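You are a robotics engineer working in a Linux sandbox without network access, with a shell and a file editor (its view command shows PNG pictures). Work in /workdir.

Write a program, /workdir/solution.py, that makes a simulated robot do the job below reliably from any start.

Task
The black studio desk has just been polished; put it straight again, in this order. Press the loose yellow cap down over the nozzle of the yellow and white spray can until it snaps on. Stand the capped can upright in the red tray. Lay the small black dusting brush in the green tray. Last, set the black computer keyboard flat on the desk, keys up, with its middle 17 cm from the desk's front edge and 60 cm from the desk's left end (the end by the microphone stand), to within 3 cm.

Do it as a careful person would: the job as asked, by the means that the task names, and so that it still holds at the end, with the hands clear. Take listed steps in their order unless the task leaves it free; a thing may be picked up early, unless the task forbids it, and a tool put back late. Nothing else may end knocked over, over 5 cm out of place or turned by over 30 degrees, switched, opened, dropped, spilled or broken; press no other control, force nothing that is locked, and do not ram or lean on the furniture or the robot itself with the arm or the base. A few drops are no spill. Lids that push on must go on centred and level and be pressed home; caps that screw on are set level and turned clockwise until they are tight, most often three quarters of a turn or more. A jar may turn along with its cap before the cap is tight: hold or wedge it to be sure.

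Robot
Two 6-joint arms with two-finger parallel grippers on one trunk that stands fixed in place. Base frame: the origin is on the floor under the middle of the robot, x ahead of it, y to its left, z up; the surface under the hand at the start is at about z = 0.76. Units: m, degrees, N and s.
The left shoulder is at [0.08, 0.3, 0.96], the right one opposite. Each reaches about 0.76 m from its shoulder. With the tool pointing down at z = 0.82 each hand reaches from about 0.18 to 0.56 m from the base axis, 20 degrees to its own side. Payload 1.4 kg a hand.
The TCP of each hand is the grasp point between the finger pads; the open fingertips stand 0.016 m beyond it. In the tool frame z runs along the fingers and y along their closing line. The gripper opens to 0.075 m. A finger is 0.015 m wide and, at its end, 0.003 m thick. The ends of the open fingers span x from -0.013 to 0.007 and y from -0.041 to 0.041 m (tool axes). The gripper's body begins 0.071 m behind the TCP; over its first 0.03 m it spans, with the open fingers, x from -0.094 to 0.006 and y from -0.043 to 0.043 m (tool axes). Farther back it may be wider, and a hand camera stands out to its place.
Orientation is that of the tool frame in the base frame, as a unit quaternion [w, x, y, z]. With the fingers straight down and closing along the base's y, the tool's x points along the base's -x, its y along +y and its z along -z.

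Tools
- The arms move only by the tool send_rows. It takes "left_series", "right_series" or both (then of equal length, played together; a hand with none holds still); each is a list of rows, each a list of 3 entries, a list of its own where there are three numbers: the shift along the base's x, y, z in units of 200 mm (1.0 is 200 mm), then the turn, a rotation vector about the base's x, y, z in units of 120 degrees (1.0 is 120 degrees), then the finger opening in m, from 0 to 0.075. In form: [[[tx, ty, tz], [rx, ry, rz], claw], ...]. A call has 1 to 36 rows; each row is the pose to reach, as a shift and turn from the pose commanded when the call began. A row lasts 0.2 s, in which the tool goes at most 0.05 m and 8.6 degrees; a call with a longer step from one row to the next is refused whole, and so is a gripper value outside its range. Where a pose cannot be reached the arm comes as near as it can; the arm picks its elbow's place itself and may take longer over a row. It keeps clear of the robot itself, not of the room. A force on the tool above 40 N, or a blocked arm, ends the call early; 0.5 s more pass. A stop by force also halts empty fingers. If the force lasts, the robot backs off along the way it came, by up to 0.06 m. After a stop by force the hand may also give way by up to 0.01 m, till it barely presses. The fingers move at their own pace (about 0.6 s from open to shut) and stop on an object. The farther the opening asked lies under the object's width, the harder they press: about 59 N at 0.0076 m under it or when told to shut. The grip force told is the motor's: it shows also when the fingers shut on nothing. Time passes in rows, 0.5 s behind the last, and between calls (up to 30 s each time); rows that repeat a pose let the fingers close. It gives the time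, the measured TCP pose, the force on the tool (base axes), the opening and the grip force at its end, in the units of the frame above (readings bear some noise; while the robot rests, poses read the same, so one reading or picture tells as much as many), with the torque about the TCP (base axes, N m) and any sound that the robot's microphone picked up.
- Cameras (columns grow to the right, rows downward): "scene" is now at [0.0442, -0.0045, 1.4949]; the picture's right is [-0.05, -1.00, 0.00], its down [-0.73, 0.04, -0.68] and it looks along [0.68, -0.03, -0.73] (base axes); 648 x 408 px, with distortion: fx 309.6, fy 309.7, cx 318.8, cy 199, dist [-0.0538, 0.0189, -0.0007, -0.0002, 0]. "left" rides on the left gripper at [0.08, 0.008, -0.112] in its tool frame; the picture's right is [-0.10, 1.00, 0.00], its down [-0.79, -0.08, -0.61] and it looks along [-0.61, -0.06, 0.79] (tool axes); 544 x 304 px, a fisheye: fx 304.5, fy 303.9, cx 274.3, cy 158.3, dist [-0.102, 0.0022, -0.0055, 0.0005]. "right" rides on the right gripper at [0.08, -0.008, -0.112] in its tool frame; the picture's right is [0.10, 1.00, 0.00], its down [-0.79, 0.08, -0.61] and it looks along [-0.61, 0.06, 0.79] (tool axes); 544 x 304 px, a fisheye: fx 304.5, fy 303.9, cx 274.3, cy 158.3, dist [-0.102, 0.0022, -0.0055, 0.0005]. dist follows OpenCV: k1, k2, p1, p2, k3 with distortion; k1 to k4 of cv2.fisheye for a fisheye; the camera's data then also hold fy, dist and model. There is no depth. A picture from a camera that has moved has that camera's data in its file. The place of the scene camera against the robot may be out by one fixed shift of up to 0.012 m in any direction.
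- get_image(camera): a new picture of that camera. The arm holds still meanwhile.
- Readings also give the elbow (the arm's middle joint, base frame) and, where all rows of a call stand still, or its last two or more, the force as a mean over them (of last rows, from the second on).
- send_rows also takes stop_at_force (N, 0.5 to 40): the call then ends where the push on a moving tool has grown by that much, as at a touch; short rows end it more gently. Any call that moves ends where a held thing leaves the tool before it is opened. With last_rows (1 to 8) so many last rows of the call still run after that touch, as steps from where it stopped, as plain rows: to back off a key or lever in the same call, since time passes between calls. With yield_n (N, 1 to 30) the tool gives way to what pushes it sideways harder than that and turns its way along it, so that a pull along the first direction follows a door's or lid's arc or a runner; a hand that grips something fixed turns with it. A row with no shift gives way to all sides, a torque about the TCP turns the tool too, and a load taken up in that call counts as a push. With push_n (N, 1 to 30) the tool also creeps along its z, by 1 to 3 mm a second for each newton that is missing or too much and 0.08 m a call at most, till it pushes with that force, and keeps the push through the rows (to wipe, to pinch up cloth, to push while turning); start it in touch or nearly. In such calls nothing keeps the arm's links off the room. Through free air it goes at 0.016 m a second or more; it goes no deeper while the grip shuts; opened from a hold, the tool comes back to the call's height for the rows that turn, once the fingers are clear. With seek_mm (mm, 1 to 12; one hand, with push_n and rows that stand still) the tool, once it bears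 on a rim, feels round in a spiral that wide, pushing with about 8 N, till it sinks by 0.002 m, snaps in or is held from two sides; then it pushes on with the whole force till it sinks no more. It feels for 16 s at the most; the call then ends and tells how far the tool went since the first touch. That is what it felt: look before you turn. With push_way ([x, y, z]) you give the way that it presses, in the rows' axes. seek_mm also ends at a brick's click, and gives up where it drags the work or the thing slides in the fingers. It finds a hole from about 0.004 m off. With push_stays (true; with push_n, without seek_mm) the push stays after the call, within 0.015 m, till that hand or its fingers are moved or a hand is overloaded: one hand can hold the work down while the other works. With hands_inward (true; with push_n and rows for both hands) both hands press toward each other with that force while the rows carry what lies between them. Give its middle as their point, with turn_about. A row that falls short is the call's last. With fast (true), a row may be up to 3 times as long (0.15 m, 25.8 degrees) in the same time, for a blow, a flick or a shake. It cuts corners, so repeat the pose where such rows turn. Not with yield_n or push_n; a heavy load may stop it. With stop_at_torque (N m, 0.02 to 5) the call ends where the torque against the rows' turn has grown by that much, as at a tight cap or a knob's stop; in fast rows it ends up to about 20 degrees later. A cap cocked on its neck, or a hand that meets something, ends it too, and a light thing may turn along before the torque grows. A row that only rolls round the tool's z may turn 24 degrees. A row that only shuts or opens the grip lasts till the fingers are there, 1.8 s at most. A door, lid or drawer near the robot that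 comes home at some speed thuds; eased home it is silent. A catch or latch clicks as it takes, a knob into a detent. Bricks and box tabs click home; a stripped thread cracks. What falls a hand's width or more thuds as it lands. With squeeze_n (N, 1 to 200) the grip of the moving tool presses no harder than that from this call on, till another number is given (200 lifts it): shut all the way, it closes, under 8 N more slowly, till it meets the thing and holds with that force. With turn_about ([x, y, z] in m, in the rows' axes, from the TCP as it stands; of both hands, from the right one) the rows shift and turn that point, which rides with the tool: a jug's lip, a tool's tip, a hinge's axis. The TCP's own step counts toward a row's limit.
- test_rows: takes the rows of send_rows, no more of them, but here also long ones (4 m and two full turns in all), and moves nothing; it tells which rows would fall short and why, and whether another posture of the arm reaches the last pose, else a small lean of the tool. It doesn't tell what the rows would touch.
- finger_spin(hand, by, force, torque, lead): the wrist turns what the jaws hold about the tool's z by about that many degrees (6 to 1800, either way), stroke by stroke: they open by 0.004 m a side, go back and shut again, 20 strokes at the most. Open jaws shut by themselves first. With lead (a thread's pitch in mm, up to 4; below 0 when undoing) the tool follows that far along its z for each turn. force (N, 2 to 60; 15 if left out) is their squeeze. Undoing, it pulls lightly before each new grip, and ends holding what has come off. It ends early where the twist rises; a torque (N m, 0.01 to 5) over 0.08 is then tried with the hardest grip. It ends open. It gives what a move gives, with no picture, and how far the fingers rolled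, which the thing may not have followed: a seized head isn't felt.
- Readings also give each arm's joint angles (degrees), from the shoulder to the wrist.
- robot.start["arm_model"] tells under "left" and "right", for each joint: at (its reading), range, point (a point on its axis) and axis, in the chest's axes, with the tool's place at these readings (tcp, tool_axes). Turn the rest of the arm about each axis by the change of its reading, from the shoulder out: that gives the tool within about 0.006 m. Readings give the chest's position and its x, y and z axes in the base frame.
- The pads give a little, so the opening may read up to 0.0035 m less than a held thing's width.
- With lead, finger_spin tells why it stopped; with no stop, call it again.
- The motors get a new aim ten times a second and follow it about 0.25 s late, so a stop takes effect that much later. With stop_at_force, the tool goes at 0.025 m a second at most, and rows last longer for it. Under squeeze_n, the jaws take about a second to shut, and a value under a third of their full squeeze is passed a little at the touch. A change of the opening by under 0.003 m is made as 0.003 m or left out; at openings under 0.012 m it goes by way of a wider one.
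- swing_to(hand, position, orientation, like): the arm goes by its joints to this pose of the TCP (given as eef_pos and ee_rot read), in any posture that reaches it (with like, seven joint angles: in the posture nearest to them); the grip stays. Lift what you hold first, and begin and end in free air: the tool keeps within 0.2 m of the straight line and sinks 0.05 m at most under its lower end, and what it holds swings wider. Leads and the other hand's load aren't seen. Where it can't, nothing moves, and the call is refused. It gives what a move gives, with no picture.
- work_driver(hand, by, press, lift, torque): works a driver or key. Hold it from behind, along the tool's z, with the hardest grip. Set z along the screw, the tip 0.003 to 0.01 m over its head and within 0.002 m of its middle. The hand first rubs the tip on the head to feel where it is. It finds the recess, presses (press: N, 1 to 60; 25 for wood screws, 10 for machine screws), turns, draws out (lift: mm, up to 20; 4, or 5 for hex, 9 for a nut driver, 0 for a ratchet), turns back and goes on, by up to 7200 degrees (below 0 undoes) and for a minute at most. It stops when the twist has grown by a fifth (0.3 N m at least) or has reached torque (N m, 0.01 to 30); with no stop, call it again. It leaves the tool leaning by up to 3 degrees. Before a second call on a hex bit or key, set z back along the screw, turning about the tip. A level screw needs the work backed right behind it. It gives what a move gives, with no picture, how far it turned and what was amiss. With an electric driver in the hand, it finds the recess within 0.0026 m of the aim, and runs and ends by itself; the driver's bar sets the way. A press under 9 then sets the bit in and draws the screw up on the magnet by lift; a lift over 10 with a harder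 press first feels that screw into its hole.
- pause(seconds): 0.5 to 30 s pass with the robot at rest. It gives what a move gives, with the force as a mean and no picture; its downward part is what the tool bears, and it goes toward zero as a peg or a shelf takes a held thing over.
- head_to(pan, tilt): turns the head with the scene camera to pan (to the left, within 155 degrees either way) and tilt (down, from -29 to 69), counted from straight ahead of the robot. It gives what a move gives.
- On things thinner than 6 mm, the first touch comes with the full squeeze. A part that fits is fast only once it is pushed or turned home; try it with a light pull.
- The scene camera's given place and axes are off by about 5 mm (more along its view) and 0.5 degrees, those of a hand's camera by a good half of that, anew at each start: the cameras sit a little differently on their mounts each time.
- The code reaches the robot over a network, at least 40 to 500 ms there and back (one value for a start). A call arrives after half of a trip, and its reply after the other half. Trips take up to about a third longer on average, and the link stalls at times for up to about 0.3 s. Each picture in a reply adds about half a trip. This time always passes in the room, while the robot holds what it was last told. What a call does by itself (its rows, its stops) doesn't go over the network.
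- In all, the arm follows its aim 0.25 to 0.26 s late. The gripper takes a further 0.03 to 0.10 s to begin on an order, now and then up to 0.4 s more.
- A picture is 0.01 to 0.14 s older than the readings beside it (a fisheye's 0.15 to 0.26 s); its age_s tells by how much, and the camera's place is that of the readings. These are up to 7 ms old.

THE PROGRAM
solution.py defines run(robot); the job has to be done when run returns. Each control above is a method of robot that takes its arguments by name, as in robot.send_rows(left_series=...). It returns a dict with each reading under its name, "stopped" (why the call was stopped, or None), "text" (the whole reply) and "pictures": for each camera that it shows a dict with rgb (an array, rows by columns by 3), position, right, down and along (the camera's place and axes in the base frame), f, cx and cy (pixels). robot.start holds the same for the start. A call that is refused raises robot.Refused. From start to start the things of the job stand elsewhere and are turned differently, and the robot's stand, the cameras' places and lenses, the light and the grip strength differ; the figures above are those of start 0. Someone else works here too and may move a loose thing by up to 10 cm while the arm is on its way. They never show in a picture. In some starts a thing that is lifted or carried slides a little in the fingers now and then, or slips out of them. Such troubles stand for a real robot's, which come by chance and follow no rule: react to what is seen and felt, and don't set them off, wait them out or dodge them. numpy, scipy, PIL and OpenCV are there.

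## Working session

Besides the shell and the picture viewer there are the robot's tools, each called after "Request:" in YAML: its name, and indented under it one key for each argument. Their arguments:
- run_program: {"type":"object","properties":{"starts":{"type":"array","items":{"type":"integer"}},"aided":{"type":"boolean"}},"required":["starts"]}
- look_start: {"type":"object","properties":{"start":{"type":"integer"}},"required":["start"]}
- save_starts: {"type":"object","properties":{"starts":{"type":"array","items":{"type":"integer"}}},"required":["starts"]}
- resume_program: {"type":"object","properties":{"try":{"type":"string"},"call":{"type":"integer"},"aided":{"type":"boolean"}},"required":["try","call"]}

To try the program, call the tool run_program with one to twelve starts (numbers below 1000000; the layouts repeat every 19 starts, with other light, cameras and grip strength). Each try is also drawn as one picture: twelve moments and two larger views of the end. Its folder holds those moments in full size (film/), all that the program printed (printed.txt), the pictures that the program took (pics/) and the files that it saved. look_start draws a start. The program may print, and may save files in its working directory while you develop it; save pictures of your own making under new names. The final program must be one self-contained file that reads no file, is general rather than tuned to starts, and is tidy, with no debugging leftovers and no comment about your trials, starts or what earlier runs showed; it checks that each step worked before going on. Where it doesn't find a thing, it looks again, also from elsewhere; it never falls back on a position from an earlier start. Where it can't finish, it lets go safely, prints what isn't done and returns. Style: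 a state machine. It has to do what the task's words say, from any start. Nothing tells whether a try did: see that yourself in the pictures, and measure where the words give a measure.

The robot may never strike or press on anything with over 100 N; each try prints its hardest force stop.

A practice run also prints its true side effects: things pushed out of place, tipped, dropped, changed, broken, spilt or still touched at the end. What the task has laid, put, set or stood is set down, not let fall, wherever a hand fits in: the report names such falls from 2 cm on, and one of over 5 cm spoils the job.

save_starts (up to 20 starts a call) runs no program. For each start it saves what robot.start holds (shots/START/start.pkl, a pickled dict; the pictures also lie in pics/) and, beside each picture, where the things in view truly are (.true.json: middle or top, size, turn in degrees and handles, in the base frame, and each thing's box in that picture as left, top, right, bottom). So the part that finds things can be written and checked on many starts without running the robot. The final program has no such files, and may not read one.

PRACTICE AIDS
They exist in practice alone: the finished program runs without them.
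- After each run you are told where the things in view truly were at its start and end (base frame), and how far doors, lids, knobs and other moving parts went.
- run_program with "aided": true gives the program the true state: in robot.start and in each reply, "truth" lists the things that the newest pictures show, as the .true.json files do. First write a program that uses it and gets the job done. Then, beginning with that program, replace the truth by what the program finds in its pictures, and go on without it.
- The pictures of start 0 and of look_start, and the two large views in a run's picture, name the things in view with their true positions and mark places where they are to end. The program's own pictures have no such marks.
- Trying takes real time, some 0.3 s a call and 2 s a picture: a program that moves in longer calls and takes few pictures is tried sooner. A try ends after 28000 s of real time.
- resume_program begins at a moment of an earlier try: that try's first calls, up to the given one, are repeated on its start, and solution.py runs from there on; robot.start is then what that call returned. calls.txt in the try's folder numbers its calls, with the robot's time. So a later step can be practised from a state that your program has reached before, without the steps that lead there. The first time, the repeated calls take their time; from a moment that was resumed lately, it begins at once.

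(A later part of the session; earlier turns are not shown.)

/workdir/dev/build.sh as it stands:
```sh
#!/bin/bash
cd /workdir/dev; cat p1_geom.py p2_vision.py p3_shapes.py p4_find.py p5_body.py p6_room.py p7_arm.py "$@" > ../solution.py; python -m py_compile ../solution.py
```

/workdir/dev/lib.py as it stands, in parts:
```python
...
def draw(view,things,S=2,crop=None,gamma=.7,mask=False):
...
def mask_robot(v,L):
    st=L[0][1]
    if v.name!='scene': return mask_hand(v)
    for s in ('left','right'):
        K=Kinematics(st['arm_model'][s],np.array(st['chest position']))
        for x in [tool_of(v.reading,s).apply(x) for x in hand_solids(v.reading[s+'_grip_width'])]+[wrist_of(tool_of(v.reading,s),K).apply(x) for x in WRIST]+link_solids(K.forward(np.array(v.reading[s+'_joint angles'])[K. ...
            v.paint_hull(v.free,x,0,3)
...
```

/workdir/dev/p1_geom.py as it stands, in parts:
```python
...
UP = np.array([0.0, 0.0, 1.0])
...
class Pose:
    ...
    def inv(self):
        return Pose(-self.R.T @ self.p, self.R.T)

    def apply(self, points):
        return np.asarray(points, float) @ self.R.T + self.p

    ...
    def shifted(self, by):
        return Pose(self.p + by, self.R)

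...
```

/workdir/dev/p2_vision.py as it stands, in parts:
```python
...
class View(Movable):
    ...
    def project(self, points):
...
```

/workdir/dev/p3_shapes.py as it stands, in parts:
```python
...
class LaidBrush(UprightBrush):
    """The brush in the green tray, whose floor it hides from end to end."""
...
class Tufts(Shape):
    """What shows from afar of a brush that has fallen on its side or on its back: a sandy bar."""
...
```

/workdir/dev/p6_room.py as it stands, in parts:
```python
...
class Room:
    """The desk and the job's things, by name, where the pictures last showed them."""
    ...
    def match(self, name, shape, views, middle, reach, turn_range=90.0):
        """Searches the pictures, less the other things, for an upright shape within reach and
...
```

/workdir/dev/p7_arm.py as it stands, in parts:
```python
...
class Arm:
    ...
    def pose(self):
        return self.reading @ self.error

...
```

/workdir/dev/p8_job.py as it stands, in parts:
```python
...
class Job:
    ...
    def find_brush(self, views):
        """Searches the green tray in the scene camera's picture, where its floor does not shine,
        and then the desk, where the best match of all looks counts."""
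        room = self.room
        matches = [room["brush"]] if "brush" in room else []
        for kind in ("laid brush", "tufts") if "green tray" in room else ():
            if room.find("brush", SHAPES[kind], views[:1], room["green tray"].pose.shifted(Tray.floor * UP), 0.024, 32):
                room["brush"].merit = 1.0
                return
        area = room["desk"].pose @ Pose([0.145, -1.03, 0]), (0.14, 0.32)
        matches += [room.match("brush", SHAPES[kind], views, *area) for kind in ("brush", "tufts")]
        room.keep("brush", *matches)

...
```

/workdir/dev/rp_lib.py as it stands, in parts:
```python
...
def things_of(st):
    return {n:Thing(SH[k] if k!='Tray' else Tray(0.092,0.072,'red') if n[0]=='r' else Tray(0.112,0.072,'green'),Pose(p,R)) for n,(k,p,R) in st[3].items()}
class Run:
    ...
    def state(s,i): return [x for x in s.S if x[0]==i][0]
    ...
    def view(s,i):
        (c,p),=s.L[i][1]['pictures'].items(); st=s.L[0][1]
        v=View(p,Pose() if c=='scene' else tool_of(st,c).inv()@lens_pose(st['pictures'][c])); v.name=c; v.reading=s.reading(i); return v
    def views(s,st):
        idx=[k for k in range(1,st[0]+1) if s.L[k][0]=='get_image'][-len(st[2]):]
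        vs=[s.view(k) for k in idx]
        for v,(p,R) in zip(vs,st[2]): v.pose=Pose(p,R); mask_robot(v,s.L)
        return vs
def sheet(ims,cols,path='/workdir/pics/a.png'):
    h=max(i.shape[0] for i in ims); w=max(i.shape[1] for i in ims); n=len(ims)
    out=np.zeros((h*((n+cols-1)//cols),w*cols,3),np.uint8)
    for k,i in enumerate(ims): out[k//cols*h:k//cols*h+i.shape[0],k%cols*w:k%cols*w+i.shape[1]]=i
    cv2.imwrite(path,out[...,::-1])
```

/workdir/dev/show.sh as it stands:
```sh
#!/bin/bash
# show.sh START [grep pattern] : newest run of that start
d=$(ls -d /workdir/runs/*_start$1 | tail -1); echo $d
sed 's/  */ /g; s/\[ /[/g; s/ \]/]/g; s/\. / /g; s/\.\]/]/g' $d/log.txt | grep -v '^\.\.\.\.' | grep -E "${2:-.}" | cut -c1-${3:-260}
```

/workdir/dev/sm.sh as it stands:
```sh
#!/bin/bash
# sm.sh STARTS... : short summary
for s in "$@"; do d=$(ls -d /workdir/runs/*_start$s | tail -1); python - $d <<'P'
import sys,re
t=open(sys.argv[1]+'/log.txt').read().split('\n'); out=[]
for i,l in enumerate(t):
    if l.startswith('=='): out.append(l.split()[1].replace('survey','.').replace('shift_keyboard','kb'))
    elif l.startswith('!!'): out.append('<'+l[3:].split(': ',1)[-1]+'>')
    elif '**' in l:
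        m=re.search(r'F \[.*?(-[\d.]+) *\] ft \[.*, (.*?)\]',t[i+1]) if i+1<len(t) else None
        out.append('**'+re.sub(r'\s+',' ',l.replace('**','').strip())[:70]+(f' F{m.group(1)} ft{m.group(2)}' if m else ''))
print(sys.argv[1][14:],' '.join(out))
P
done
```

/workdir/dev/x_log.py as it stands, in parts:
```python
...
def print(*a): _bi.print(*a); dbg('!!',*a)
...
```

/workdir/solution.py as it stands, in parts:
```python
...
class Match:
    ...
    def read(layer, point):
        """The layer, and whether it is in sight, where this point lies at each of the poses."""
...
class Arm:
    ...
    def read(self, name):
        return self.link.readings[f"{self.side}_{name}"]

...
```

```bash
cd /workdir/dev; ./sm.sh 90 87; ./show.sh 90 'slide|^==|!!|inhand| S ' 210 | sed -n 1,50p
```

```text
047_start90 . take_cap fetch_can . take_cap fetch_can . take_cap fetch_can put_down <no clear way to a free spot> back_off . put_down . take_cap . take_cap bring_cap seat_cap press_cap **194 ['heard: snap'] F-22. ft17.7 lift_can . take_can lift_can stand_can . take_brush . take_brush lay_brush . kb . kb . finish <The desk is put straight.>
047_start87 . take_cap fetch_can . take_cap fetch_can put_down . take_cap . take_cap bring_cap seat_cap press_cap **162 ['heard: snap'] F-20. ft16.6 lift_can . take_can lift_can stand_can . take_brush . take_brush lay_brush **290 stopped in row 7 (right hand): the held thing left the tool; the c <the right arm was hindered: stopped in row 7 (right hand): the held thing left the tool; the commanded pose is now the measured one> back_off . take_brush lay_brush . take_brush <no clear way to the brush> back_off . take_brush <no clear way to the brush> back_off . kb . kb . finish <The desk is put straight.>
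/workdir/runs/047_start90
== survey 3 t 3.7
 S {'keyboard': (349, 333, -1), 'desk': (280, 850, 0), 'can': (490, -46, 171), 'cap': (397, -48, 166), 'red tray': (525, -178, -89), 'green tray': (477, -298, 0), 'brush': (333, -295, 37)} off [0.1031 -0.0822] 
== take_cap 16 t 24.4
== fetch_can 16 t 24.4
 L 30 err [4 2.4 1.8 1.1 1.9 -0.4] can [477 -52 771] 1.0/1.0 tilt 3.2 cap [397 -48 760] 1.0/0.0 red? [525 -179 760] 1.0/0.0 gre? [477 -298 760] 1.0/0.0 bru [333 -294 760] 1.0/0.0 inhand [91.6 -1 108.4]
 slide 1.8 can False
== survey 41 t 61.6
 S {'can': (482, -51, 171), 'cap': (397, -48, 167), 'red tray': (531, -179, -87), 'green tray': (477, -296, 0), 'brush': (333, -294, 36), 'keyboard': (359, 333, -1), 'desk': (291, 855, 0)} off [0.1032 -0.0777] 
== take_cap 50 t 76.7
== fetch_can 50 t 76.7
 L 65 err [3.8 3.1 2.4 1.3 1.7 -0.5] can [467 -60 761] 1.0/1.0 tilt 0.4 cap [397 -48 760] 1.0/0.0 red? [531 -178 760] 1.0/0.0 gre? [477 -297 760] 1.0/0.0 bru [333 -294 760] 1.0/0.0 inhand [110.1 -0.7 114.9]
 slide 16.4 can False
== survey 72 t 113.3
 S {'keyboard': (359, 333, -1), 'desk': (291, 855, 0), 'can': (469, -60, 168), 'cap': (397, -48, 168), 'red tray': (530, -179, -88), 'green tray': (476, -296, 0), 'brush': (333, -294, 37)} off [0.1029 -0.0775] 
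== take_cap 78 t 123.8
== fetch_can 78 t 123.8
 L 92 err [4 2.3 2.6 0.8 1.8 -1] can [455 -67 771] 1.0/1.0 tilt 3.1 cap [397 -48 760] 1.0/0.0 red [529 -177 760] 1.0/0.7 gre? [477 -296 760] 1.0/0.0 bru [333 -295 760] 1.0/0.0 inhand [92.9 1.1 108.1]
 slide 2.0 can True
== put_down 93 t 147.9
!! put_down: no clear way to a free spot
== back_off 93 t 147.9
== survey 94 t 154.5
 S {'can': (317, -449, -30), 'keyboard': (359, 333, -1), 'desk': (291, 854, 0), 'cap': (397, -48, 168), 'red tray': (531, -179, -89), 'green tray': (476, -297, -1), 'brush': (332, -295, 36)} off [0.103 -0.0781]
== put_down 100 t 165.4
 L 103 err [3.8 1.2 2.9 0.6 1.3 -0.4] can [393 -205 795] 1.0/1.0 tilt 0.6 cap [397 -48 760] 1.0/1.0 red [531 -179 760] 1.0/0.8 gre [477 -297 760] 1.0/1.0 bru? [332 -295 760] 1.0/0.0 inhand [94.3 0.9 107.4]
== survey 115 t 191.7
 S {'keyboard': (359, 333, -1), 'desk': (291, 854, 0), 'can': (390, -206, 146), 'cap': (397, -48, 168), 'red tray': (530, -178, -90), 'green tray': (477, -297, 0), 'brush': (333, -295, 36)} off [0.103 -0.0781] 
== take_cap 121 t 202.4
 L 135 err [3.4 1.1 2.4 1.6 1.6 -0.8] can? [390 -206 760] 0.9/0.0 cap [392 -54 796] 1.0/1.0 tilt 0.8 red [530 -178 760] 0.0/1.0 bru? [333 -294 760] 1.0/0.0 inhand [15.9 -1.1 25.9]
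 slide 1.3 cap False
== survey 148 t 246.2
 S {'keyboard': (359, 333, -1), 'desk': (291, 855, 0), 'can': (391, -206, 146), 'cap': (395, -55, 168), 'red tray': (531, -178, -90), 'green tray': (477, -297, 0), 'brush': (333, -295, 36)} off [0.103 -0.0777] 
== take_cap 154 t 257.3
 L 169 err [3.2 -0.1 2.6 1.6 1.3 -0.8] can? [391 -206 760] 1.0/1.0 cap [393 -58 797] 1.0/1.0 tilt 0.4 red [531 -178 760] 0.0/1.0 bru? [334 -295 760] 1.0/0.0 inhand [14.4 -1.1 27.2]
 slide 1.5 cap True
== bring_cap 170 t 283.0
 L 173 err [3.6 1.2 3.7 0.7 1.1 -0.9] can [391 -206 760] 1.0/1.0 cap [333 -221 967] 1.0/1.0 tilt 0.3 red [531 -178 760] 1.0/0.9 gre [477 -297 760] 1.0/1.0 bru [334 -295 760] 1.0/0.0 inhand [14.5 -1.3 26.3]
 L 176 err [3.3 0.5 3.2 0.5 1 -0.7] can [391 -207 760] 1.0/0.9 cap [389 -207 970] 1.0/1.0 tilt 0.9 red [531 -178 760] 0.9/0.8 gre [477 -297 760] 1.0/1.0 bru [334 -295 760] 1.0/0.0 inhand [14.5 -1.2 26.4]
== seat_cap 178 t 296.1
 L 179 err [2.9 0.5 2.4 0.5 1.1 -0.7] can [391 -207 760] 1.0/1.0 cap [392 -207 941] 1.0/1.0 tilt 0.2 red [530 -178 760] 1.0/0.9 gre [477 -297 760] 1.0/1.0 bru [334 -295 760] 1.0/0.0 inhand [14.3 -1.2 26.7]
 L 183 err [2.3 0.6 2.1 0.6 1.1 -0.7] can [390 -207 760] 1.0/1.0 cap [391 -207 925] 0.8/1.0 tilt 1.2 red [531 -178 760] 0.9/0.9 gre [477 -297 760] 1.0/1.0 bru [334 -295 760] 1.0/0.0 inhand [14 -1.2 26.7]
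== press_cap 184 t 300.7
 L 199 err [3.5 0.1 1.9 0.3 1 -0.6] can [390 -207 760] 1.0/1.0 cap [390 -207 924] 0.5/0.9 tilt 1.3 red [531 -178 760] 0.9/0.9 gre [477 -297 760] 1.0/1.0 bru [334 -294 760] 1.0/0.0 inhand [13.8 -1.2 27.1]
== lift_can 200 t 321.3
 L 202 err [3.1 0.2 1.8 0.5 1.3 -0.4] can [394 -206 779] 1.0/1.0 tilt 0.6 red [531 -178 760] 0.9/0.9 gre [477 -297 760] 0.9/1.0 bru [334 -294 760] 1.0/0.0 inhand [83.5 -1.2 174.9]
 L 205 err [2.4 0.1 1.9 0.4 1.3 -0.4] can [391 -207 807] 1.0/1.0 tilt 0.2 red [531 -178 760] 0.9/0.9 gre [477 -297 760] 1.0/1.0 bru [334 -295 760] 1.0/0.0 inhand [83.7 -1.4 175]
 slide 0.6 can False
== survey 219 t 349.5
 S {'keyboard': (359, 333, -1), 'desk': (291, 854, 0), 'can': (390, -208, 146), 'red tray': (530, -179, -91), 'green tray': (478, -297, -1), 'brush': (334, -295, 36)} off [0.1027 -0.078] spare -0.1318 -0.1355
```

```bash
cd /workdir/dev && ./show.sh 87 . 240 | awk '/== take_brush/{c++} c>=2' | sed -n 1,90p; ./show.sh 87 slide
```

```text
== take_brush 273 t 337.0
 275 r [361 -173 818] miss [-0.2 -0.8 0.7 -0.6 -0.5 0.1] w47.2
 L 277 err [-5.5 -1.2 2.7 0.5 -1 -2.5] can? [543 -235 760] 1.0/0.9 red [535 -232 760] 0.0/1.0 gre [484 -349 760] 0.0/1.0 bru [383 -218 760] 0.0/0.8 
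 278 r [373 -191 836] miss [-2.3 -1.7 -2.5 -0.1 0.6 0.1] w47.2
 279 r [376 -205 810] miss [0.8 0.2 0.1 0.1 0.2 -0.1] w47.2
 L 281 err [-4.9 -1.8 4.1 -0.1 -1.3 -2.9] can [542 -235 760] 1.0/0.9 red [535 -232 760] 0.0/1.0 gre [484 -349 760] 0.0/1.0 bru [383 -218 760] 0.9/0.9 
 282 r [382 -219 783] miss [0.8 0.6 0.8 0.2 0 0.1] w47.2
 L 284 err [-4.8 -1.3 3.6 0.1 -1.1 -2.8] can [542 -235 760] 1.0/1.0 red [535 -232 760] 0.0/1.0 gre [485 -349 760] 0.0/0.9 bru [383 -218 760] 1.0/0.9 
 286 r [380 -219 828] miss [2.9 0.9 1.1 0 -0.4 -0.2] w27.6
 L 288 err [-6.3 0 4.9 0.2 -0.8 -2.5] can [541 -235 760] 1.0/1.0 red [535 -232 760] 0.0/1.0 bru [382 -218 805] 1.0/0.9 tilt 0.8 inhand [11.7 1.6 19.4]
 slide 1.4 brush True
== lay_brush 289 t 361.4
 ** 290 stopped in row 7 (right hand): the held thing left the tool; the commanded pose is now the measured one []
 291 r [447 -297 829] miss [0 0 0 0 0 0] w0.0
!! lay_brush: the right arm was hindered: stopped in row 7 (right hand): the held thing left the tool; the commanded pose is now the measured one
== back_off 292 t 367.4
 292 r [447 -297 828] miss [0.2 0.4 0.2 -0.1 -0.1 -0] w0.0
 294 r [419 -284 879] miss [1.2 0.4 1.2 -0.2 0.1 0.1] w75.0
== survey 295 t 372.2
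 296 r [319 -452 998] miss [0.3 1.8 1.6 0 -0.4 -0.2] w75.0
 S {'keyboard': (387, 300, -1), 'desk': (295, 807, 0), 'can': (540, -235, 151), 'red tray': (532, -232, -88), 'green tray': (481, -350, 0), 'brush': (446, -233, -8)} off [0.0788 -0.0928] spare -0.0004 -0.0939
== take_brush 301 t 380.4
 303 r [394 -222 812] miss [-1.6 -3.7 -2.1 -0.6 0 0] w75.0
 L 305 err [-3.6 -6 6.4 0.7 -0.2 -2.7] can [540 -235 760] 1.0/1.0 red [532 -231 760] 1.0/0.8 gre [482 -349 760] 0.0/0.9 bru! [446 -233 760] 0.0/0.3 
 308 r [389 -226 817] miss [1 2.5 2.2 0.1 0 -0.2] w47.6
 L 310 err [-3.8 -4.5 6.3 0.9 -0.6 -2.6] can [539 -235 760] 1.0/1.0 red [532 -232 760] 1.0/0.4 gre [482 -349 760] 0.0/1.0 bru [439 -231 760] 0.0/0.8 
 311 r [412 -225 833] miss [-0.4 -1.1 -1.5 0.1 0 0] w47.6
 312 r [423 -229 809] miss [0.7 0.6 0.7 0.1 -0.2 0.2] w47.6
 L 314 err [2.1 -5.1 1.8 0.5 -0.9 -3.4] can? [539 -234 760] 1.0/0.9 red [532 -231 760] 1.0/0.8 gre [480 -350 760] 0.7/0.9 bru [442 -232 760] 1.0/0.8 
 315 r [424 -230 815] miss [0.4 0.8 0.2 0.2 -0.1 -0.1] w47.6
 316 r [441 -230 783] miss [0.7 -1.3 0.6 -0.1 -0.2 -0.1] w47.6
 L 318 err [2.2 -4.8 2.7 1.2 -0.6 -3.8] can? [539 -234 760] 1.0/1.0 red [531 -231 760] 1.0/1.0 gre [480 -351 760] 1.0/0.8 bru [444 -232 760] 1.0/0.8 
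 320 r [442 -232 828] miss [0.6 0.8 -0.1 -0.3 0 -0] w27.4
 L 322 err [-0.5 -4.2 2.9 0.8 -0.1 -2.6] can? [539 -234 760] 0.9/0.0 red [531 -231 760] 1.0/1.0 gre [480 -350 760] 1.0/0.9 bru [444 -229 806] 0.6/0.7 tilt 1.2 inhand [12 2.4 19.8]
 slide 2.3 brush True
== lay_brush 323 t 406.5
 324 r [481 -352 829] miss [0.5 -0.1 -0.5 0.3 0.1 0.1] w27.4
 L 326 err [-4.9 -1.6 3.2 0.7 1.4 -2.3] can [538 -233 760] 1.0/1.0 red [532 -231 760] 1.0/0.9 gre [480 -351 760] 1.0/1.0 bru [482 -347 804] 0.5/0.8 tilt 3.4 inhand [14.4 2.8 22.9]
 327 r [481 -354 820] miss [-0.5 0.1 -0.3 0.1 -0.3 -0.1] w27.4
 L 329 err [-4.2 -1.7 3.5 0.6 1.4 -2.4] can [537 -233 760] 1.0/0.9 red [533 -231 760] 0.9/1.0 gre [480 -352 760] 0.9/0.9 bru [480 -351 792] 0.6/0.8 tilt 0.7 inhand [14.1 3 23.3]
 330 r [482 -355 818] miss [-1.7 0.8 -3.3 0.1 0.2 0.2] w27.4
 331 r [483 -355 814] miss [-2.7 0.9 -3.9 -0 0.9 -0] w27.4
 332 r [483 -354 813] miss [-3.2 0.4 -7 -0.1 1 -0.2] w27.4
 333 r [485 -354 809] miss [-4.6 0.3 -7.7 -0.1 1.2 -0.2] w27.4
 334 r [486 -355 804] miss [-5.8 0.6 -7.4 -0.2 1.4 -0] w27.4
 335 r [487 -354 800] miss [-6.7 0.2 -7.4 -0.3 1.4 -0.1] w27.4
 336 r [488 -355 796] miss [-8.4 0.5 -8 -0 2.5 -0.1] F [-0 -0 -3] w27.4
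 337 r [486 -353 814] miss [2.3 -2 4.3 -0.3 0 -0.1] w27.4
 L 339 err [-4 -3.9 3.5 0.6 1.5 -2.4] can [537 -233 760] 1.0/0.9 red [533 -230 760] 1.0/1.0 gre [480 -352 760] 0.9/0.9 bru [467 -352 793] 0.9/0.8 tilt 14.1 inhand [27 2.6 6.5]
 340 r [485 -355 815] miss [3 0.3 1.6 0.2 -0.5 0.2] w27.4
 341 r [490 -355 817] miss [-1.7 0.5 -0.1 0.1 -0 0.1] w27.4
 L 343 err [-1.1 -2.2 2.6 0.9 1.4 -1.9] can [536 -233 760] 1.0/1.0 red [532 -231 760] 1.0/1.0 gre [481 -352 760] 1.0/1.0 bru [473 -351 791] 0.9/0.8 tilt 0.1 inhand [27 2.4 6.4]
 344 r [487 -354 815] miss [1.9 -0.2 2.2 0.1 -0.2 -0] w27.4
 345 r [492 -354 818] miss [-2.4 0.1 -1.3 -0.1 0 -0.1] w27.4
 346 r [491 -355 819] miss [-1.6 1.4 -2.4 -0.2 0.5 -0] w27.4
 347 r [488 -353 814] miss [1.4 -0.5 2.6 -0.2 -0.1 -0.2] w27.4
 348 r [489 -353 816] miss [0.3 -0.3 0.6 -0.2 -0.2 -0] w27.4
 L 350 err [-0.9 -3 3 1 1.5 -1.7] can [536 -233 760] 1.0/1.0 red [532 -231 760] 1.0/1.0 gre [481 -351 760] 0.9/1.0 bru [475 -352 792] 0.8/0.9 tilt 0.3 inhand [26.9 2.4 6.5]
 351 r [489 -355 812] miss [0 0.6 -0.3 0 -0.1 -0.1] w27.4
 352 r [488 -354 806] miss [1.4 -0.2 1.6 0 -0.3 -0.1] w27.4
 353 r [489 -354 803] miss [0.4 -0.2 0.2 0.1 -0.2 0.3] w27.4
 354 r [490 -355 799] miss [-0.4 0.6 -0.9 0.2 0 -0.1] w27.4
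 355 r [489 -354 793] miss [0.4 0.1 0.6 -0 -0.2 0.1] w27.4
 356 r [490 -354 790] miss [-0.8 -0.1 -0.8 -0.1 0 -0.1] w27.4
 357 r [490 -354 788] miss [-0.5 -0 -2.4 0.1 0.6 -0.1] F [-0 -0 -3] w27.4
 358 r [491 -352 789] miss [-1.3 -1.3 -1.5 -0.2 0.4 -0.3] w27.4
 360 r [449 -352 832] miss [-4.3 -0.7 -4.7 -0.1 1.3 -0] w47.5
== survey 361 t 447.1
 362 r [320 -450 999] miss [-0.4 0.6 0.7 0.2 0.3 -0.1] w47.5
 S {'keyboard': (387, 299, -1), 'desk': (295, 806, 0), 'can': (535, -233, 151), 'red tray': (529, -232, -89), 'green tray': (479, -349, 0), 'brush': (467, -348, -11)} off [0.0787 -0.0932] spare 0.0020 -0.0074
== take_brush 367 t 456.3
!! take_brush: no clear way to the brush
== back_off 368 t 460.1
== survey 368 t 460.1
 S {'keyboard': (387, 299, -1), 'desk': (295, 806, 0), 'can': (535, -233, 151), 'red tray': (529, -232, -89), 'green tray': (479, -349, 0), 'brush': (467, -353, -9)} off [0.0787 -0.0932] spare 0.0027 -0.0073
== take_brush 372 t 464.8
!! take_brush: no clear way to the brush
== back_off 373 t 468.5
== survey 373 t 468.5
 S {'keyboard': (387, 300, -1), 'desk': (295, 806, 0), 'can': (537, -234, 151), 'red tray': (528, -231, -88), 'green tray': (479, -349, 0), 'brush': (488, -355, 0)} off [0.0788 -0.093] spare -0.0002 0.0022
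== shift_keyboard 377 t 473.2
 379 l [380 556 842] miss [-0.9 1 -0 -0 -0.1 0.2] w0.0
 380 l [379 558 828] miss [0.4 -0.5 -0.3 -0.3 0.2 0] w0.0
 383 l [378 557 790] miss [1.1 0.1 -1 0.3 -0.3 -0.1] w0.0
 384 l [379 557 777] miss [0.2 0.2 3 -0 -0.1 0.1] F [-0 -0 -3] w0.0
 385 l [379 557 777] miss [0.2 -0 -0.8 -0 -0.1 0.1] F [-0 -0 -3] w0.0
 386 l [379 557 777] miss [-0.1 0.3 -4.7 -0 -0.1 0.2] F [-0 -0 -3] w0.0
 387 l [379 558 777] miss [0.3 -0.2 -8.5 0.2 -0.1 0.1] F [-0 -0 -3] w0.0
 388 l [375 552 782] miss [3.6 5.4 7.7 1.3 -0.9 0] w0.0
 389 l [380 558 783] miss [-1.3 -1.2 -1.6 -0.1 0.3 -0.1] w0.0
/workdir/runs/047_start87
 slide 2.7 can False
 slide 2.8 can True
 slide 2.8 cap False
 slide 3.1 cap True
 slide 1.9 can False
 slide 3.0 can True
 slide 1.9 brush False
 slide 1.4 brush True
 slide 2.3 brush True
```

```bash
cd /workdir/dev && cat > t113.py <<'E'
from rp_lib import *
R=Run('047_start87'); ims=[]
for i in (310,318,326,339):
    st=R.state(i); T=things_of(st); print(i,st[3]['brush'][0])
    v=R.views(st)[1]
    u=v.project(T['brush'].pose.p+0.02*UP); x0,y0=int(np.clip(u[0]-110,0,324)),int(np.clip(u[1]-110,0,84))
    ims.append(cv2.resize(draw(v,[T['brush']],S=2,crop=(x0,y0,x0+220,y0+220)),(270,270),interpolation=cv2.INTER_AREA))
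st=R.state(350); T=things_of(st); ref=R.views(st)[0]
for k in [k for k in range(361,377) if R.L[k][0]=='get_image' and R.L[k][1]['pictures']['scene']['along'][1]<-0.05]:
    v=R.view(k); v.pose=v.told@(ref.told.inv()@ref.pose); mask_robot(v,R.L)
    room=Room(); room.things={n:t for n,t in T.items() if n!='brush'}; tray=T['green tray'].pose.shifted(0.003*UP)
    u=v.project(tray.p); x0,y0=int(u[0])-35,int(u[1])-35; im=draw(v,[],S=4,crop=(x0,y0,x0+68,y0+68))
    for sh,col in ((LaidBrush(),(255,0,0)),(Tufts(),(0,255,255))):
        m=room.match('brush',sh,[v],tray,0.024,32.0); print(k,type(sh).__name__,round(m.merit,2),m.pose.p.round(3),round(m.pose.yaw))
        q=v.project(m.pose.apply(np.array([[-.049,-.013,.034],[.049,-.013,.034],[.049,.013,.034],[-.049,.013,.034]])))
        cv2.polylines(im,[((q-[x0,y0]+.5)*4).astype(np.int32)],True,col,1)
    ims.append(im[:270,:270])
sheet(ims,4)
E
python t113.py
```

```text
310 Brush180
318 Brush180
326 Brush180
339 Brush180
366 LaidBrush 0.73 [ 0.467 -0.347  0.763] -12
366 Tufts 1.0 [ 0.484 -0.354  0.763] 0
371 LaidBrush 0.72 [ 0.461 -0.349  0.763] -8
371 Tufts 1.0 [ 0.484 -0.354  0.763] 0
376 LaidBrush 0.7 [ 0.465 -0.349  0.763] -12
376 Tufts 1.0 [ 0.484 -0.354  0.763] 0
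```

View /workdir/pics/a.png

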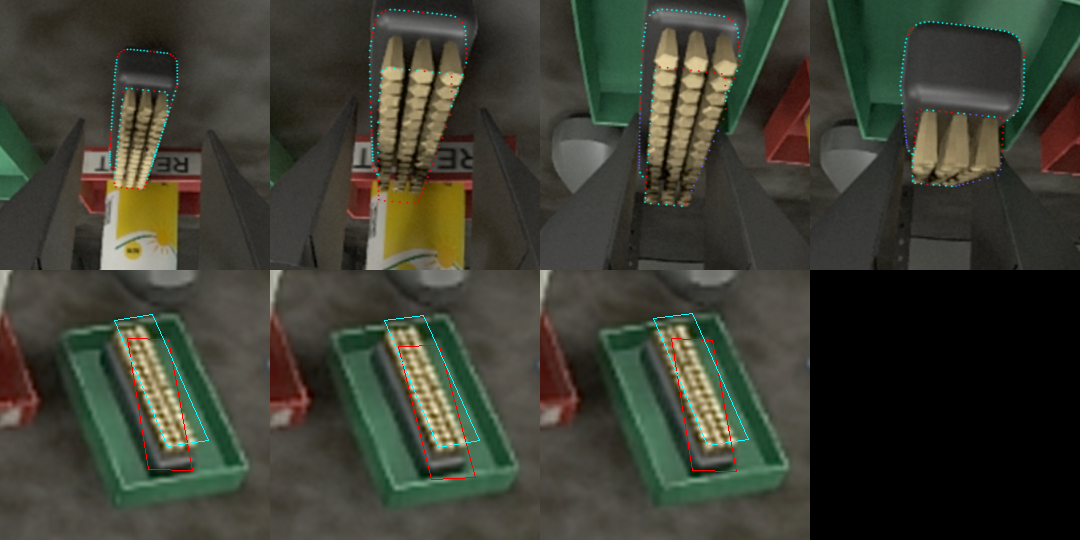

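```bash
cd /workdir/dev && sed -i 's/for kind in ("laid brush", "tufts") if/for kind in ("tufts", "laid brush") if/' p8_job.py && grep -n '"tufts", "laid' p8_job.py && ./build.sh p8_job.py x_log.py x_dbg.py && awk 'length>120{print FILENAME": "FNR}' p*.py; (cd /tmp && python -c "exec(open('/workdir/solution.py').read()); print('ok')"); mkdir -p bak48 && cp p*.py bak48/; ./show.sh 90 . 200 | awk '/== fetch_can 78/{c=1} c' | sed -n 1,16p
```

```text
187:        for kind in ("tufts", "laid brush") if "green tray" in room else ():
ok
== fetch_can 78 t 123.8
 80 r [431 -79 953] miss [1.3 -1.6 -1.5 -0.2 0 -0.3] w75.0
 L 82 err [2.9 2.1 2.7 1.2 1.7 -0.7] can [469 -60 760] 1.0/1.0 cap [397 -48 760] 1.0/0.0 gre? [476 -296 760] 1.0/0.0 bru [333 -294 760] 1.0/0.0 
 83 r [452 -69 925] miss [-0.4 -0.3 -0.4 -0 -0.3 -0.3] w75.0
 L 85 err [3.4 2 3.1 0.9 1.6 -1] can [469 -60 760] 0.9/1.0 cap [397 -48 760] 1.0/0.0 red? [529 -178 760] 0.9/1.0 gre? [477 -296 760] 1.0/0.0 bru [333 -295 760] 1.0/0.0 
 86 r [469 -60 902] miss [-0.6 0.2 0.4 0.1 0.2 0.3] w75.0
 L 88 err [3.3 0.5 2.9 0.7 1.8 -1.3] can [469 -60 760] 0.9/1.0 cap [397 -48 760] 1.0/0.0 red [529 -177 760] 1.0/0.8 gre? [477 -296 760] 1.0/0.0 bru [333 -295 760] 1.0/0.0 
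 90 r [465 -65 914] miss [5 3 13.6 1.2 -2 0.3] w56.4
 L 92 err [4 2.3 2.6 0.8 1.8 -1] can [455 -67 771] 1.0/1.0 tilt 3.1 cap [397 -48 760] 1.0/0.0 red [529 -177 760] 1.0/0.7 gre? [477 -296 760] 1.0/0.0 bru [333 -295 760] 1.0/0.0 inhand [92.9 1.1 108.1]
 slide 2.0 can True
== put_down 93 t 147.9
!! put_down: no clear way to a free spot
== back_off 93 t 147.9
 93 r [462 -65 952] miss [1.1 1.5 1.3 0 -0.1 -0] w56.4
== survey 94 t 154.5
 95 r [319 -448 976] miss [2.4 -1 1.2 -0 -0.3 -0.1] w56.4
```

Request:
run_program:
  starts: [100,101,102,103,104,105,106,107,108,109,110,111]

```text
start 100: the program ran to its end; ended at 68 s after 46 calls; force stops 0; side effects: none; picture: runs/048_start100/film.png
truly, at the start (base frame, m): furniture polish can middle [0.489, -0.066, 0.857], turned 153.0 degrees; reject tray top [0.48, -0.18, 0.763], turned -90.0 degrees; dusting brush middle [0.334, -0.142, 0.777], turned -29.0 degrees; tested tray top [0.43, -0.3, 0.763], turned 0.0 degrees; computer keyboard middle [0.406, 0.415, 0.768], turned -91.0 degrees; studio desk middle [0.66, -0.572, 0.384], turned -90.0 degrees; page down key middle [0.413, 0.293, 0.784], slid to -0.0 (shut 0.0, open 0.004); end key middle [0.413, 0.312, 0.784], slid to -0.0 (shut 0.0, open 0.004); up key middle [0.376, 0.313, 0.784], slid to -0.0 (shut 0.0, open 0.004); keypad four key middle [0.394, 0.27, 0.784], slid to -0.0 (shut 0.0, open 0.004); keypad seven key middle [0.413, 0.27, 0.784], slid to -0.0 (shut 0.0, open 0.004); page up key middle [0.432, 0.293, 0.784], slid to -0.0 (shut 0.0, open 0.004); home key middle [0.432, 0.312, 0.784], slid to -0.0 (shut 0.0, open 0.004); delete key middle [0.413, 0.331, 0.784], slid to -0.0 (shut 0.0, open 0.004); keypad one key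 middle [0.375, 0.27, 0.784], slid to -0.0 (shut 0.0, open 0.004); right key middle [0.357, 0.294, 0.784], slid to -0.0 (shut 0.0, open 0.004)
truly, at the end (base frame, m): furniture polish can middle [0.325, -0.251, 0.857], turned 135.0 degrees; reject tray top [0.48, -0.18, 0.763], turned -90.0 degrees; dusting brush middle [0.334, -0.142, 0.777], turned -29.0 degrees; tested tray top [0.43, -0.3, 0.763], turned 0.0 degrees; computer keyboard middle [0.406, 0.415, 0.768], turned -91.0 degrees; studio desk middle [0.66, -0.572, 0.384], turned -90.0 degrees; tested tray middle [0.43, -0.3, 0.772], turned 0.0 degrees; lid middle [0.35, -0.05, 0.786], turned -90.0 degrees; reject tray middle [0.48, -0.18, 0.772], turned -90.0 degrees; microfiber cloth middle [0.368, -0.502, 0.763], its own corners [[0.258, -0.409, 0.763], [0.274, -0.606, 0.763], [0.471, -0.591, 0.766], [0.456, -0.395, 0.763]], 100% lying open; charging plug middle [0.549, -0.203, 0.763], turned -100.0 degrees; wireless mouse middle [0.57, -0.35, 0.779], turned -90.0 degrees; alt key middle [0.361, 0.568, 0.784], slid to -0.0 (shut 0.0, open 0.004); space bar middle [0.36, 0.497, 0.784], slid to -0.0 (shut 0.0, open 0.004); system key middle [0.361, 0.591, 0.784], slid to -0.0 (shut 0.0, open 0.004); control key middle [0.361, 0.614, 0.784], slid to -0.0 (shut 0.0, open 0.004)
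truly, parts that move: page down key slides from 0 (shut) to 4 (open) mm: -0 at the start, -0 to -0 on the way, -0 at the end; end key slides from 0 (shut) to 4 (open) mm: -0 at the start, -0 to -0 on the way, -0 at the end; up key slides from 0 (shut) to 4 (open) mm: -0 at the start, -0 to -0 on the way, -0 at the end; keypad four key slides from 0 (shut) to 4 (open) mm: -0 at the start, -0 to -0 on the way, -0 at the end; keypad seven key slides from 0 (shut) to 4 (open) mm: -0 at the start, -0 to -0 on the way, -0 at the end; page up key slides from 0 (shut) to 4 (open) mm: -0 at the start, -0 to -0 on the way, -0 at the end; home key slides from 0 (shut) to 4 (open) mm: -0 at the start, -0 to -0 on the way, -0 at the end; delete key slides from 0 (shut) to 4 (open) mm: -0 at the start, -0 to -0 on the way, -0 at the end
survey: no clear way to the side
survey: no clear way to the side
survey: no clear way to the side
survey: no clear way to the side
survey: no clear way to the side
survey: no clear way to the side
survey: no clear way to the side
survey: no clear way to the side
survey: no clear way to the side
survey: no clear way to the side
survey: no clear way to the side
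survey: no clear way to the side
survey: no clear way to the side
survey: no clear way to the side
survey: no clear way to the side
survey: no clear way to the side
survey: no clear way to the side
survey: no clear way to the side
survey: no clear way to the side
survey: no clear way to the side
survey: no clear way to the side
give_up: no clear way to the side
Not done: cap not pressed on; can not in the red tray; brush not in the green tray; keyboard not in its place

start 101: the program ran to its end; ended at 481 s after 307 calls; force stops 0; side effects: none; picture: runs/048_start101/film.png
truly, at the start (base frame, m): furniture polish can middle [0.503, -0.048, 0.857], turned -139.0 degrees; reject tray top [0.48, -0.18, 0.763], turned -90.0 degrees; dusting brush middle [0.316, -0.153, 0.777], turned 160.0 degrees; tested tray top [0.43, -0.3, 0.763], turned 0.0 degrees; computer keyboard middle [0.319, 0.378, 0.768], turned -91.0 degrees; studio desk middle [0.66, -0.572, 0.384], turned -90.0 degrees; print key middle [0.37, 0.293, 0.784], slid to -0.0 (shut 0.0, open 0.004); f twelve key middle [0.37, 0.317, 0.784], slid to -0.0 (shut 0.0, open 0.004); scroll key middle [0.37, 0.274, 0.784], slid to -0.0 (shut 0.0, open 0.004); f eleven key middle [0.37, 0.335, 0.784], slid to -0.0 (shut 0.0, open 0.004); insert key middle [0.345, 0.293, 0.784], slid to -0.0 (shut 0.0, open 0.004); pause key middle [0.369, 0.256, 0.784], slid to -0.0 (shut 0.0, open 0.004); backspace key middle [0.346, 0.326, 0.784], slid to -0.0 (shut 0.0, open 0.004); home key middle [0.345, 0.275, 0.784], slid to -0.0 (shut 0.0, open 0.004); f ten key middle [0.371, 0.354, 0.784], slid to -0.0 (shut 0.0, open 0.004); tested tray middle [0.43, -0.3, 0.772], turned 0.0 degrees
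truly, at the end (base frame, m): furniture polish can middle [0.478, -0.18, 0.86], turned -133.0 degrees; reject tray top [0.48, -0.18, 0.763], turned -90.0 degrees; dusting brush middle [0.431, -0.299, 0.78], turned -180.0 degrees; tested tray top [0.43, -0.3, 0.763], turned 0.0 degrees; computer keyboard middle [0.407, 0.266, 0.768], turned -82.0 degrees; studio desk middle [0.66, -0.572, 0.384], turned -90.0 degrees; metronome weight middle [0.51, -0.575, 0.902], slid to 0.04 (shut 0.0, open 0.075); microfiber cloth middle [0.368, -0.502, 0.763], its own corners [[0.258, -0.409, 0.763], [0.274, -0.606, 0.763], [0.471, -0.591, 0.766], [0.456, -0.395, 0.763]], 100% lying open; metronome rod middle [0.51, -0.575, 0.877], turned to 0.0 degrees (shut 0.0, open 22.0); tested tray middle [0.43, -0.3, 0.772], turned 0.0 degrees; metronome middle [0.549, -0.575, 0.86], turned -90.0 degrees; lid middle [0.478, -0.18, 0.953], turned -96.0 degrees; wireless mouse middle [0.57, -0.35, 0.779], turned -90.0 degrees; control key middle [0.332, 0.456, 0.784], slid to -0.0 (shut 0.0, open 0.004); metronome winding key middle [0.56, -0.646, 0.79], turned to 0.0 degrees (shut 0.0, open 360.0); system key middle [0.335, 0.433, 0.784], slid to -0.0 (shut 0.0, open 0.004)
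truly, parts that move: print key slides from 0 (shut) to 4 (open) mm: -0 at the start, -0 to -0 on the way, -0 at the end; f twelve key slides from 0 (shut) to 4 (open) mm: -0 at the start, -0 to -0 on the way, -0 at the end; scroll key slides from 0 (shut) to 4 (open) mm: -0 at the start, -0 to -0 on the way, -0 at the end; f eleven key slides from 0 (shut) to 4 (open) mm: -0 at the start, -0 to -0 on the way, -0 at the end; insert key slides from 0 (shut) to 4 (open) mm: -0 at the start, -0 to -0 on the way, -0 at the end; pause key slides from 0 (shut) to 4 (open) mm: -0 at the start, -0 to -0 on the way, -0 at the end; backspace key slides from 0 (shut) to 4 (open) mm: -0 at the start, -0 to -0 on the way, -0 at the end; home key slides from 0 (shut) to 4 (open) mm: -0 at the start, -0 to -0 on the way, -0 at the end
shift_keyboard: the keyboard does not give way
The desk is put straight.

start 102: the program ran to its end; ended at 285 s after 233 calls; force stops 0; side effects: none; picture: runs/048_start102/film.png
truly, at the start (base frame, m): furniture polish can middle [0.551, -0.072, 0.857], turned 21.0 degrees; reject tray top [0.58, -0.23, 0.763], turned -90.0 degrees; dusting brush middle [0.423, -0.168, 0.777], turned -172.0 degrees; tested tray top [0.53, -0.35, 0.763], turned 0.0 degrees; computer keyboard middle [0.534, 0.359, 0.768], turned -91.0 degrees; studio desk middle [0.76, -0.622, 0.384], turned -90.0 degrees; right control key middle [0.486, 0.301, 0.784], slid to -0.0 (shut 0.0, open 0.004); left key middle [0.485, 0.276, 0.784], slid to -0.0 (shut 0.0, open 0.004); menu key middle [0.486, 0.325, 0.784], slid to -0.0 (shut 0.0, open 0.004); down key middle [0.485, 0.257, 0.784], slid to -0.0 (shut 0.0, open 0.004); function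 key middle [0.486, 0.348, 0.784], slid to -0.0 (shut 0.0, open 0.004); right key middle [0.485, 0.238, 0.784], slid to -0.0 (shut 0.0, open 0.004); right shift key middle [0.505, 0.315, 0.784], slid to -0.0 (shut 0.0, open 0.004); up key middle [0.504, 0.257, 0.784], slid to -0.0 (shut 0.0, open 0.004); right alt key middle [0.487, 0.371, 0.784], slid to -0.0 (shut 0.0, open 0.004); slash key middle [0.505, 0.35, 0.784], slid to -0.0 (shut 0.0, open 0.004)
truly, at the end (base frame, m): furniture polish can middle [0.586, -0.231, 0.86], turned 22.0 degrees; reject tray top [0.58, -0.23, 0.763], turned -90.0 degrees; dusting brush middle [0.531, -0.347, 0.78], turned -178.0 degrees; tested tray top [0.53, -0.35, 0.763], turned 0.0 degrees; computer keyboard middle [0.531, 0.205, 0.768], turned -89.0 degrees; studio desk middle [0.76, -0.622, 0.384], turned -90.0 degrees; microfiber cloth middle [0.468, -0.552, 0.763], its own corners [[0.358, -0.459, 0.763], [0.374, -0.656, 0.763], [0.571, -0.641, 0.766], [0.556, -0.445, 0.763]], 100% lying open; tested tray middle [0.53, -0.35, 0.772], turned 0.0 degrees; lid middle [0.586, -0.231, 0.953], turned -114.0 degrees; metronome weight middle [0.61, -0.625, 0.902], slid to 0.04 (shut 0.0, open 0.075); metronome rod middle [0.61, -0.625, 0.877], turned to 0.0 degrees (shut 0.0, open 22.0); metronome middle [0.649, -0.625, 0.86], turned -90.0 degrees; reject tray middle [0.58, -0.23, 0.772], turned -90.0 degrees; wireless mouse middle [0.67, -0.4, 0.779], turned -90.0 degrees
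truly, parts that move: right control key slides from 0 (shut) to 4 (open) mm: -0 at the start, -0 to -0 on the way, -0 at the end; left key slides from 0 (shut) to 4 (open) mm: -0 at the start, -0 to -0 on the way, -0 at the end; menu key slides from 0 (shut) to 4 (open) mm: -0 at the start, -0 to -0 on the way, -0 at the end; down key slides from 0 (shut) to 4 (open) mm: -0 at the start, -0 to -0 on the way, -0 at the end; function key slides from 0 (shut) to 4 (open) mm: -0 at the start, -0 to -0 on the way, -0 at the end; right key slides from 0 (shut) to 4 (open) mm: -0 at the start, -0 to -0 on the way, -0 at the end; right shift key slides from 0 (shut) to 4 (open) mm: -0 at the start, -0 to -0 on the way, -0 at the end; up key slides from 0 (shut) to 4 (open) mm: -0 at the start, -0 to -0 on the way, -0 at the end
The desk is put straight.

start 103: the program ran to its end; ended at 338 s after 251 calls; force stops 0; side effects: none; picture: runs/048_start103/film.png
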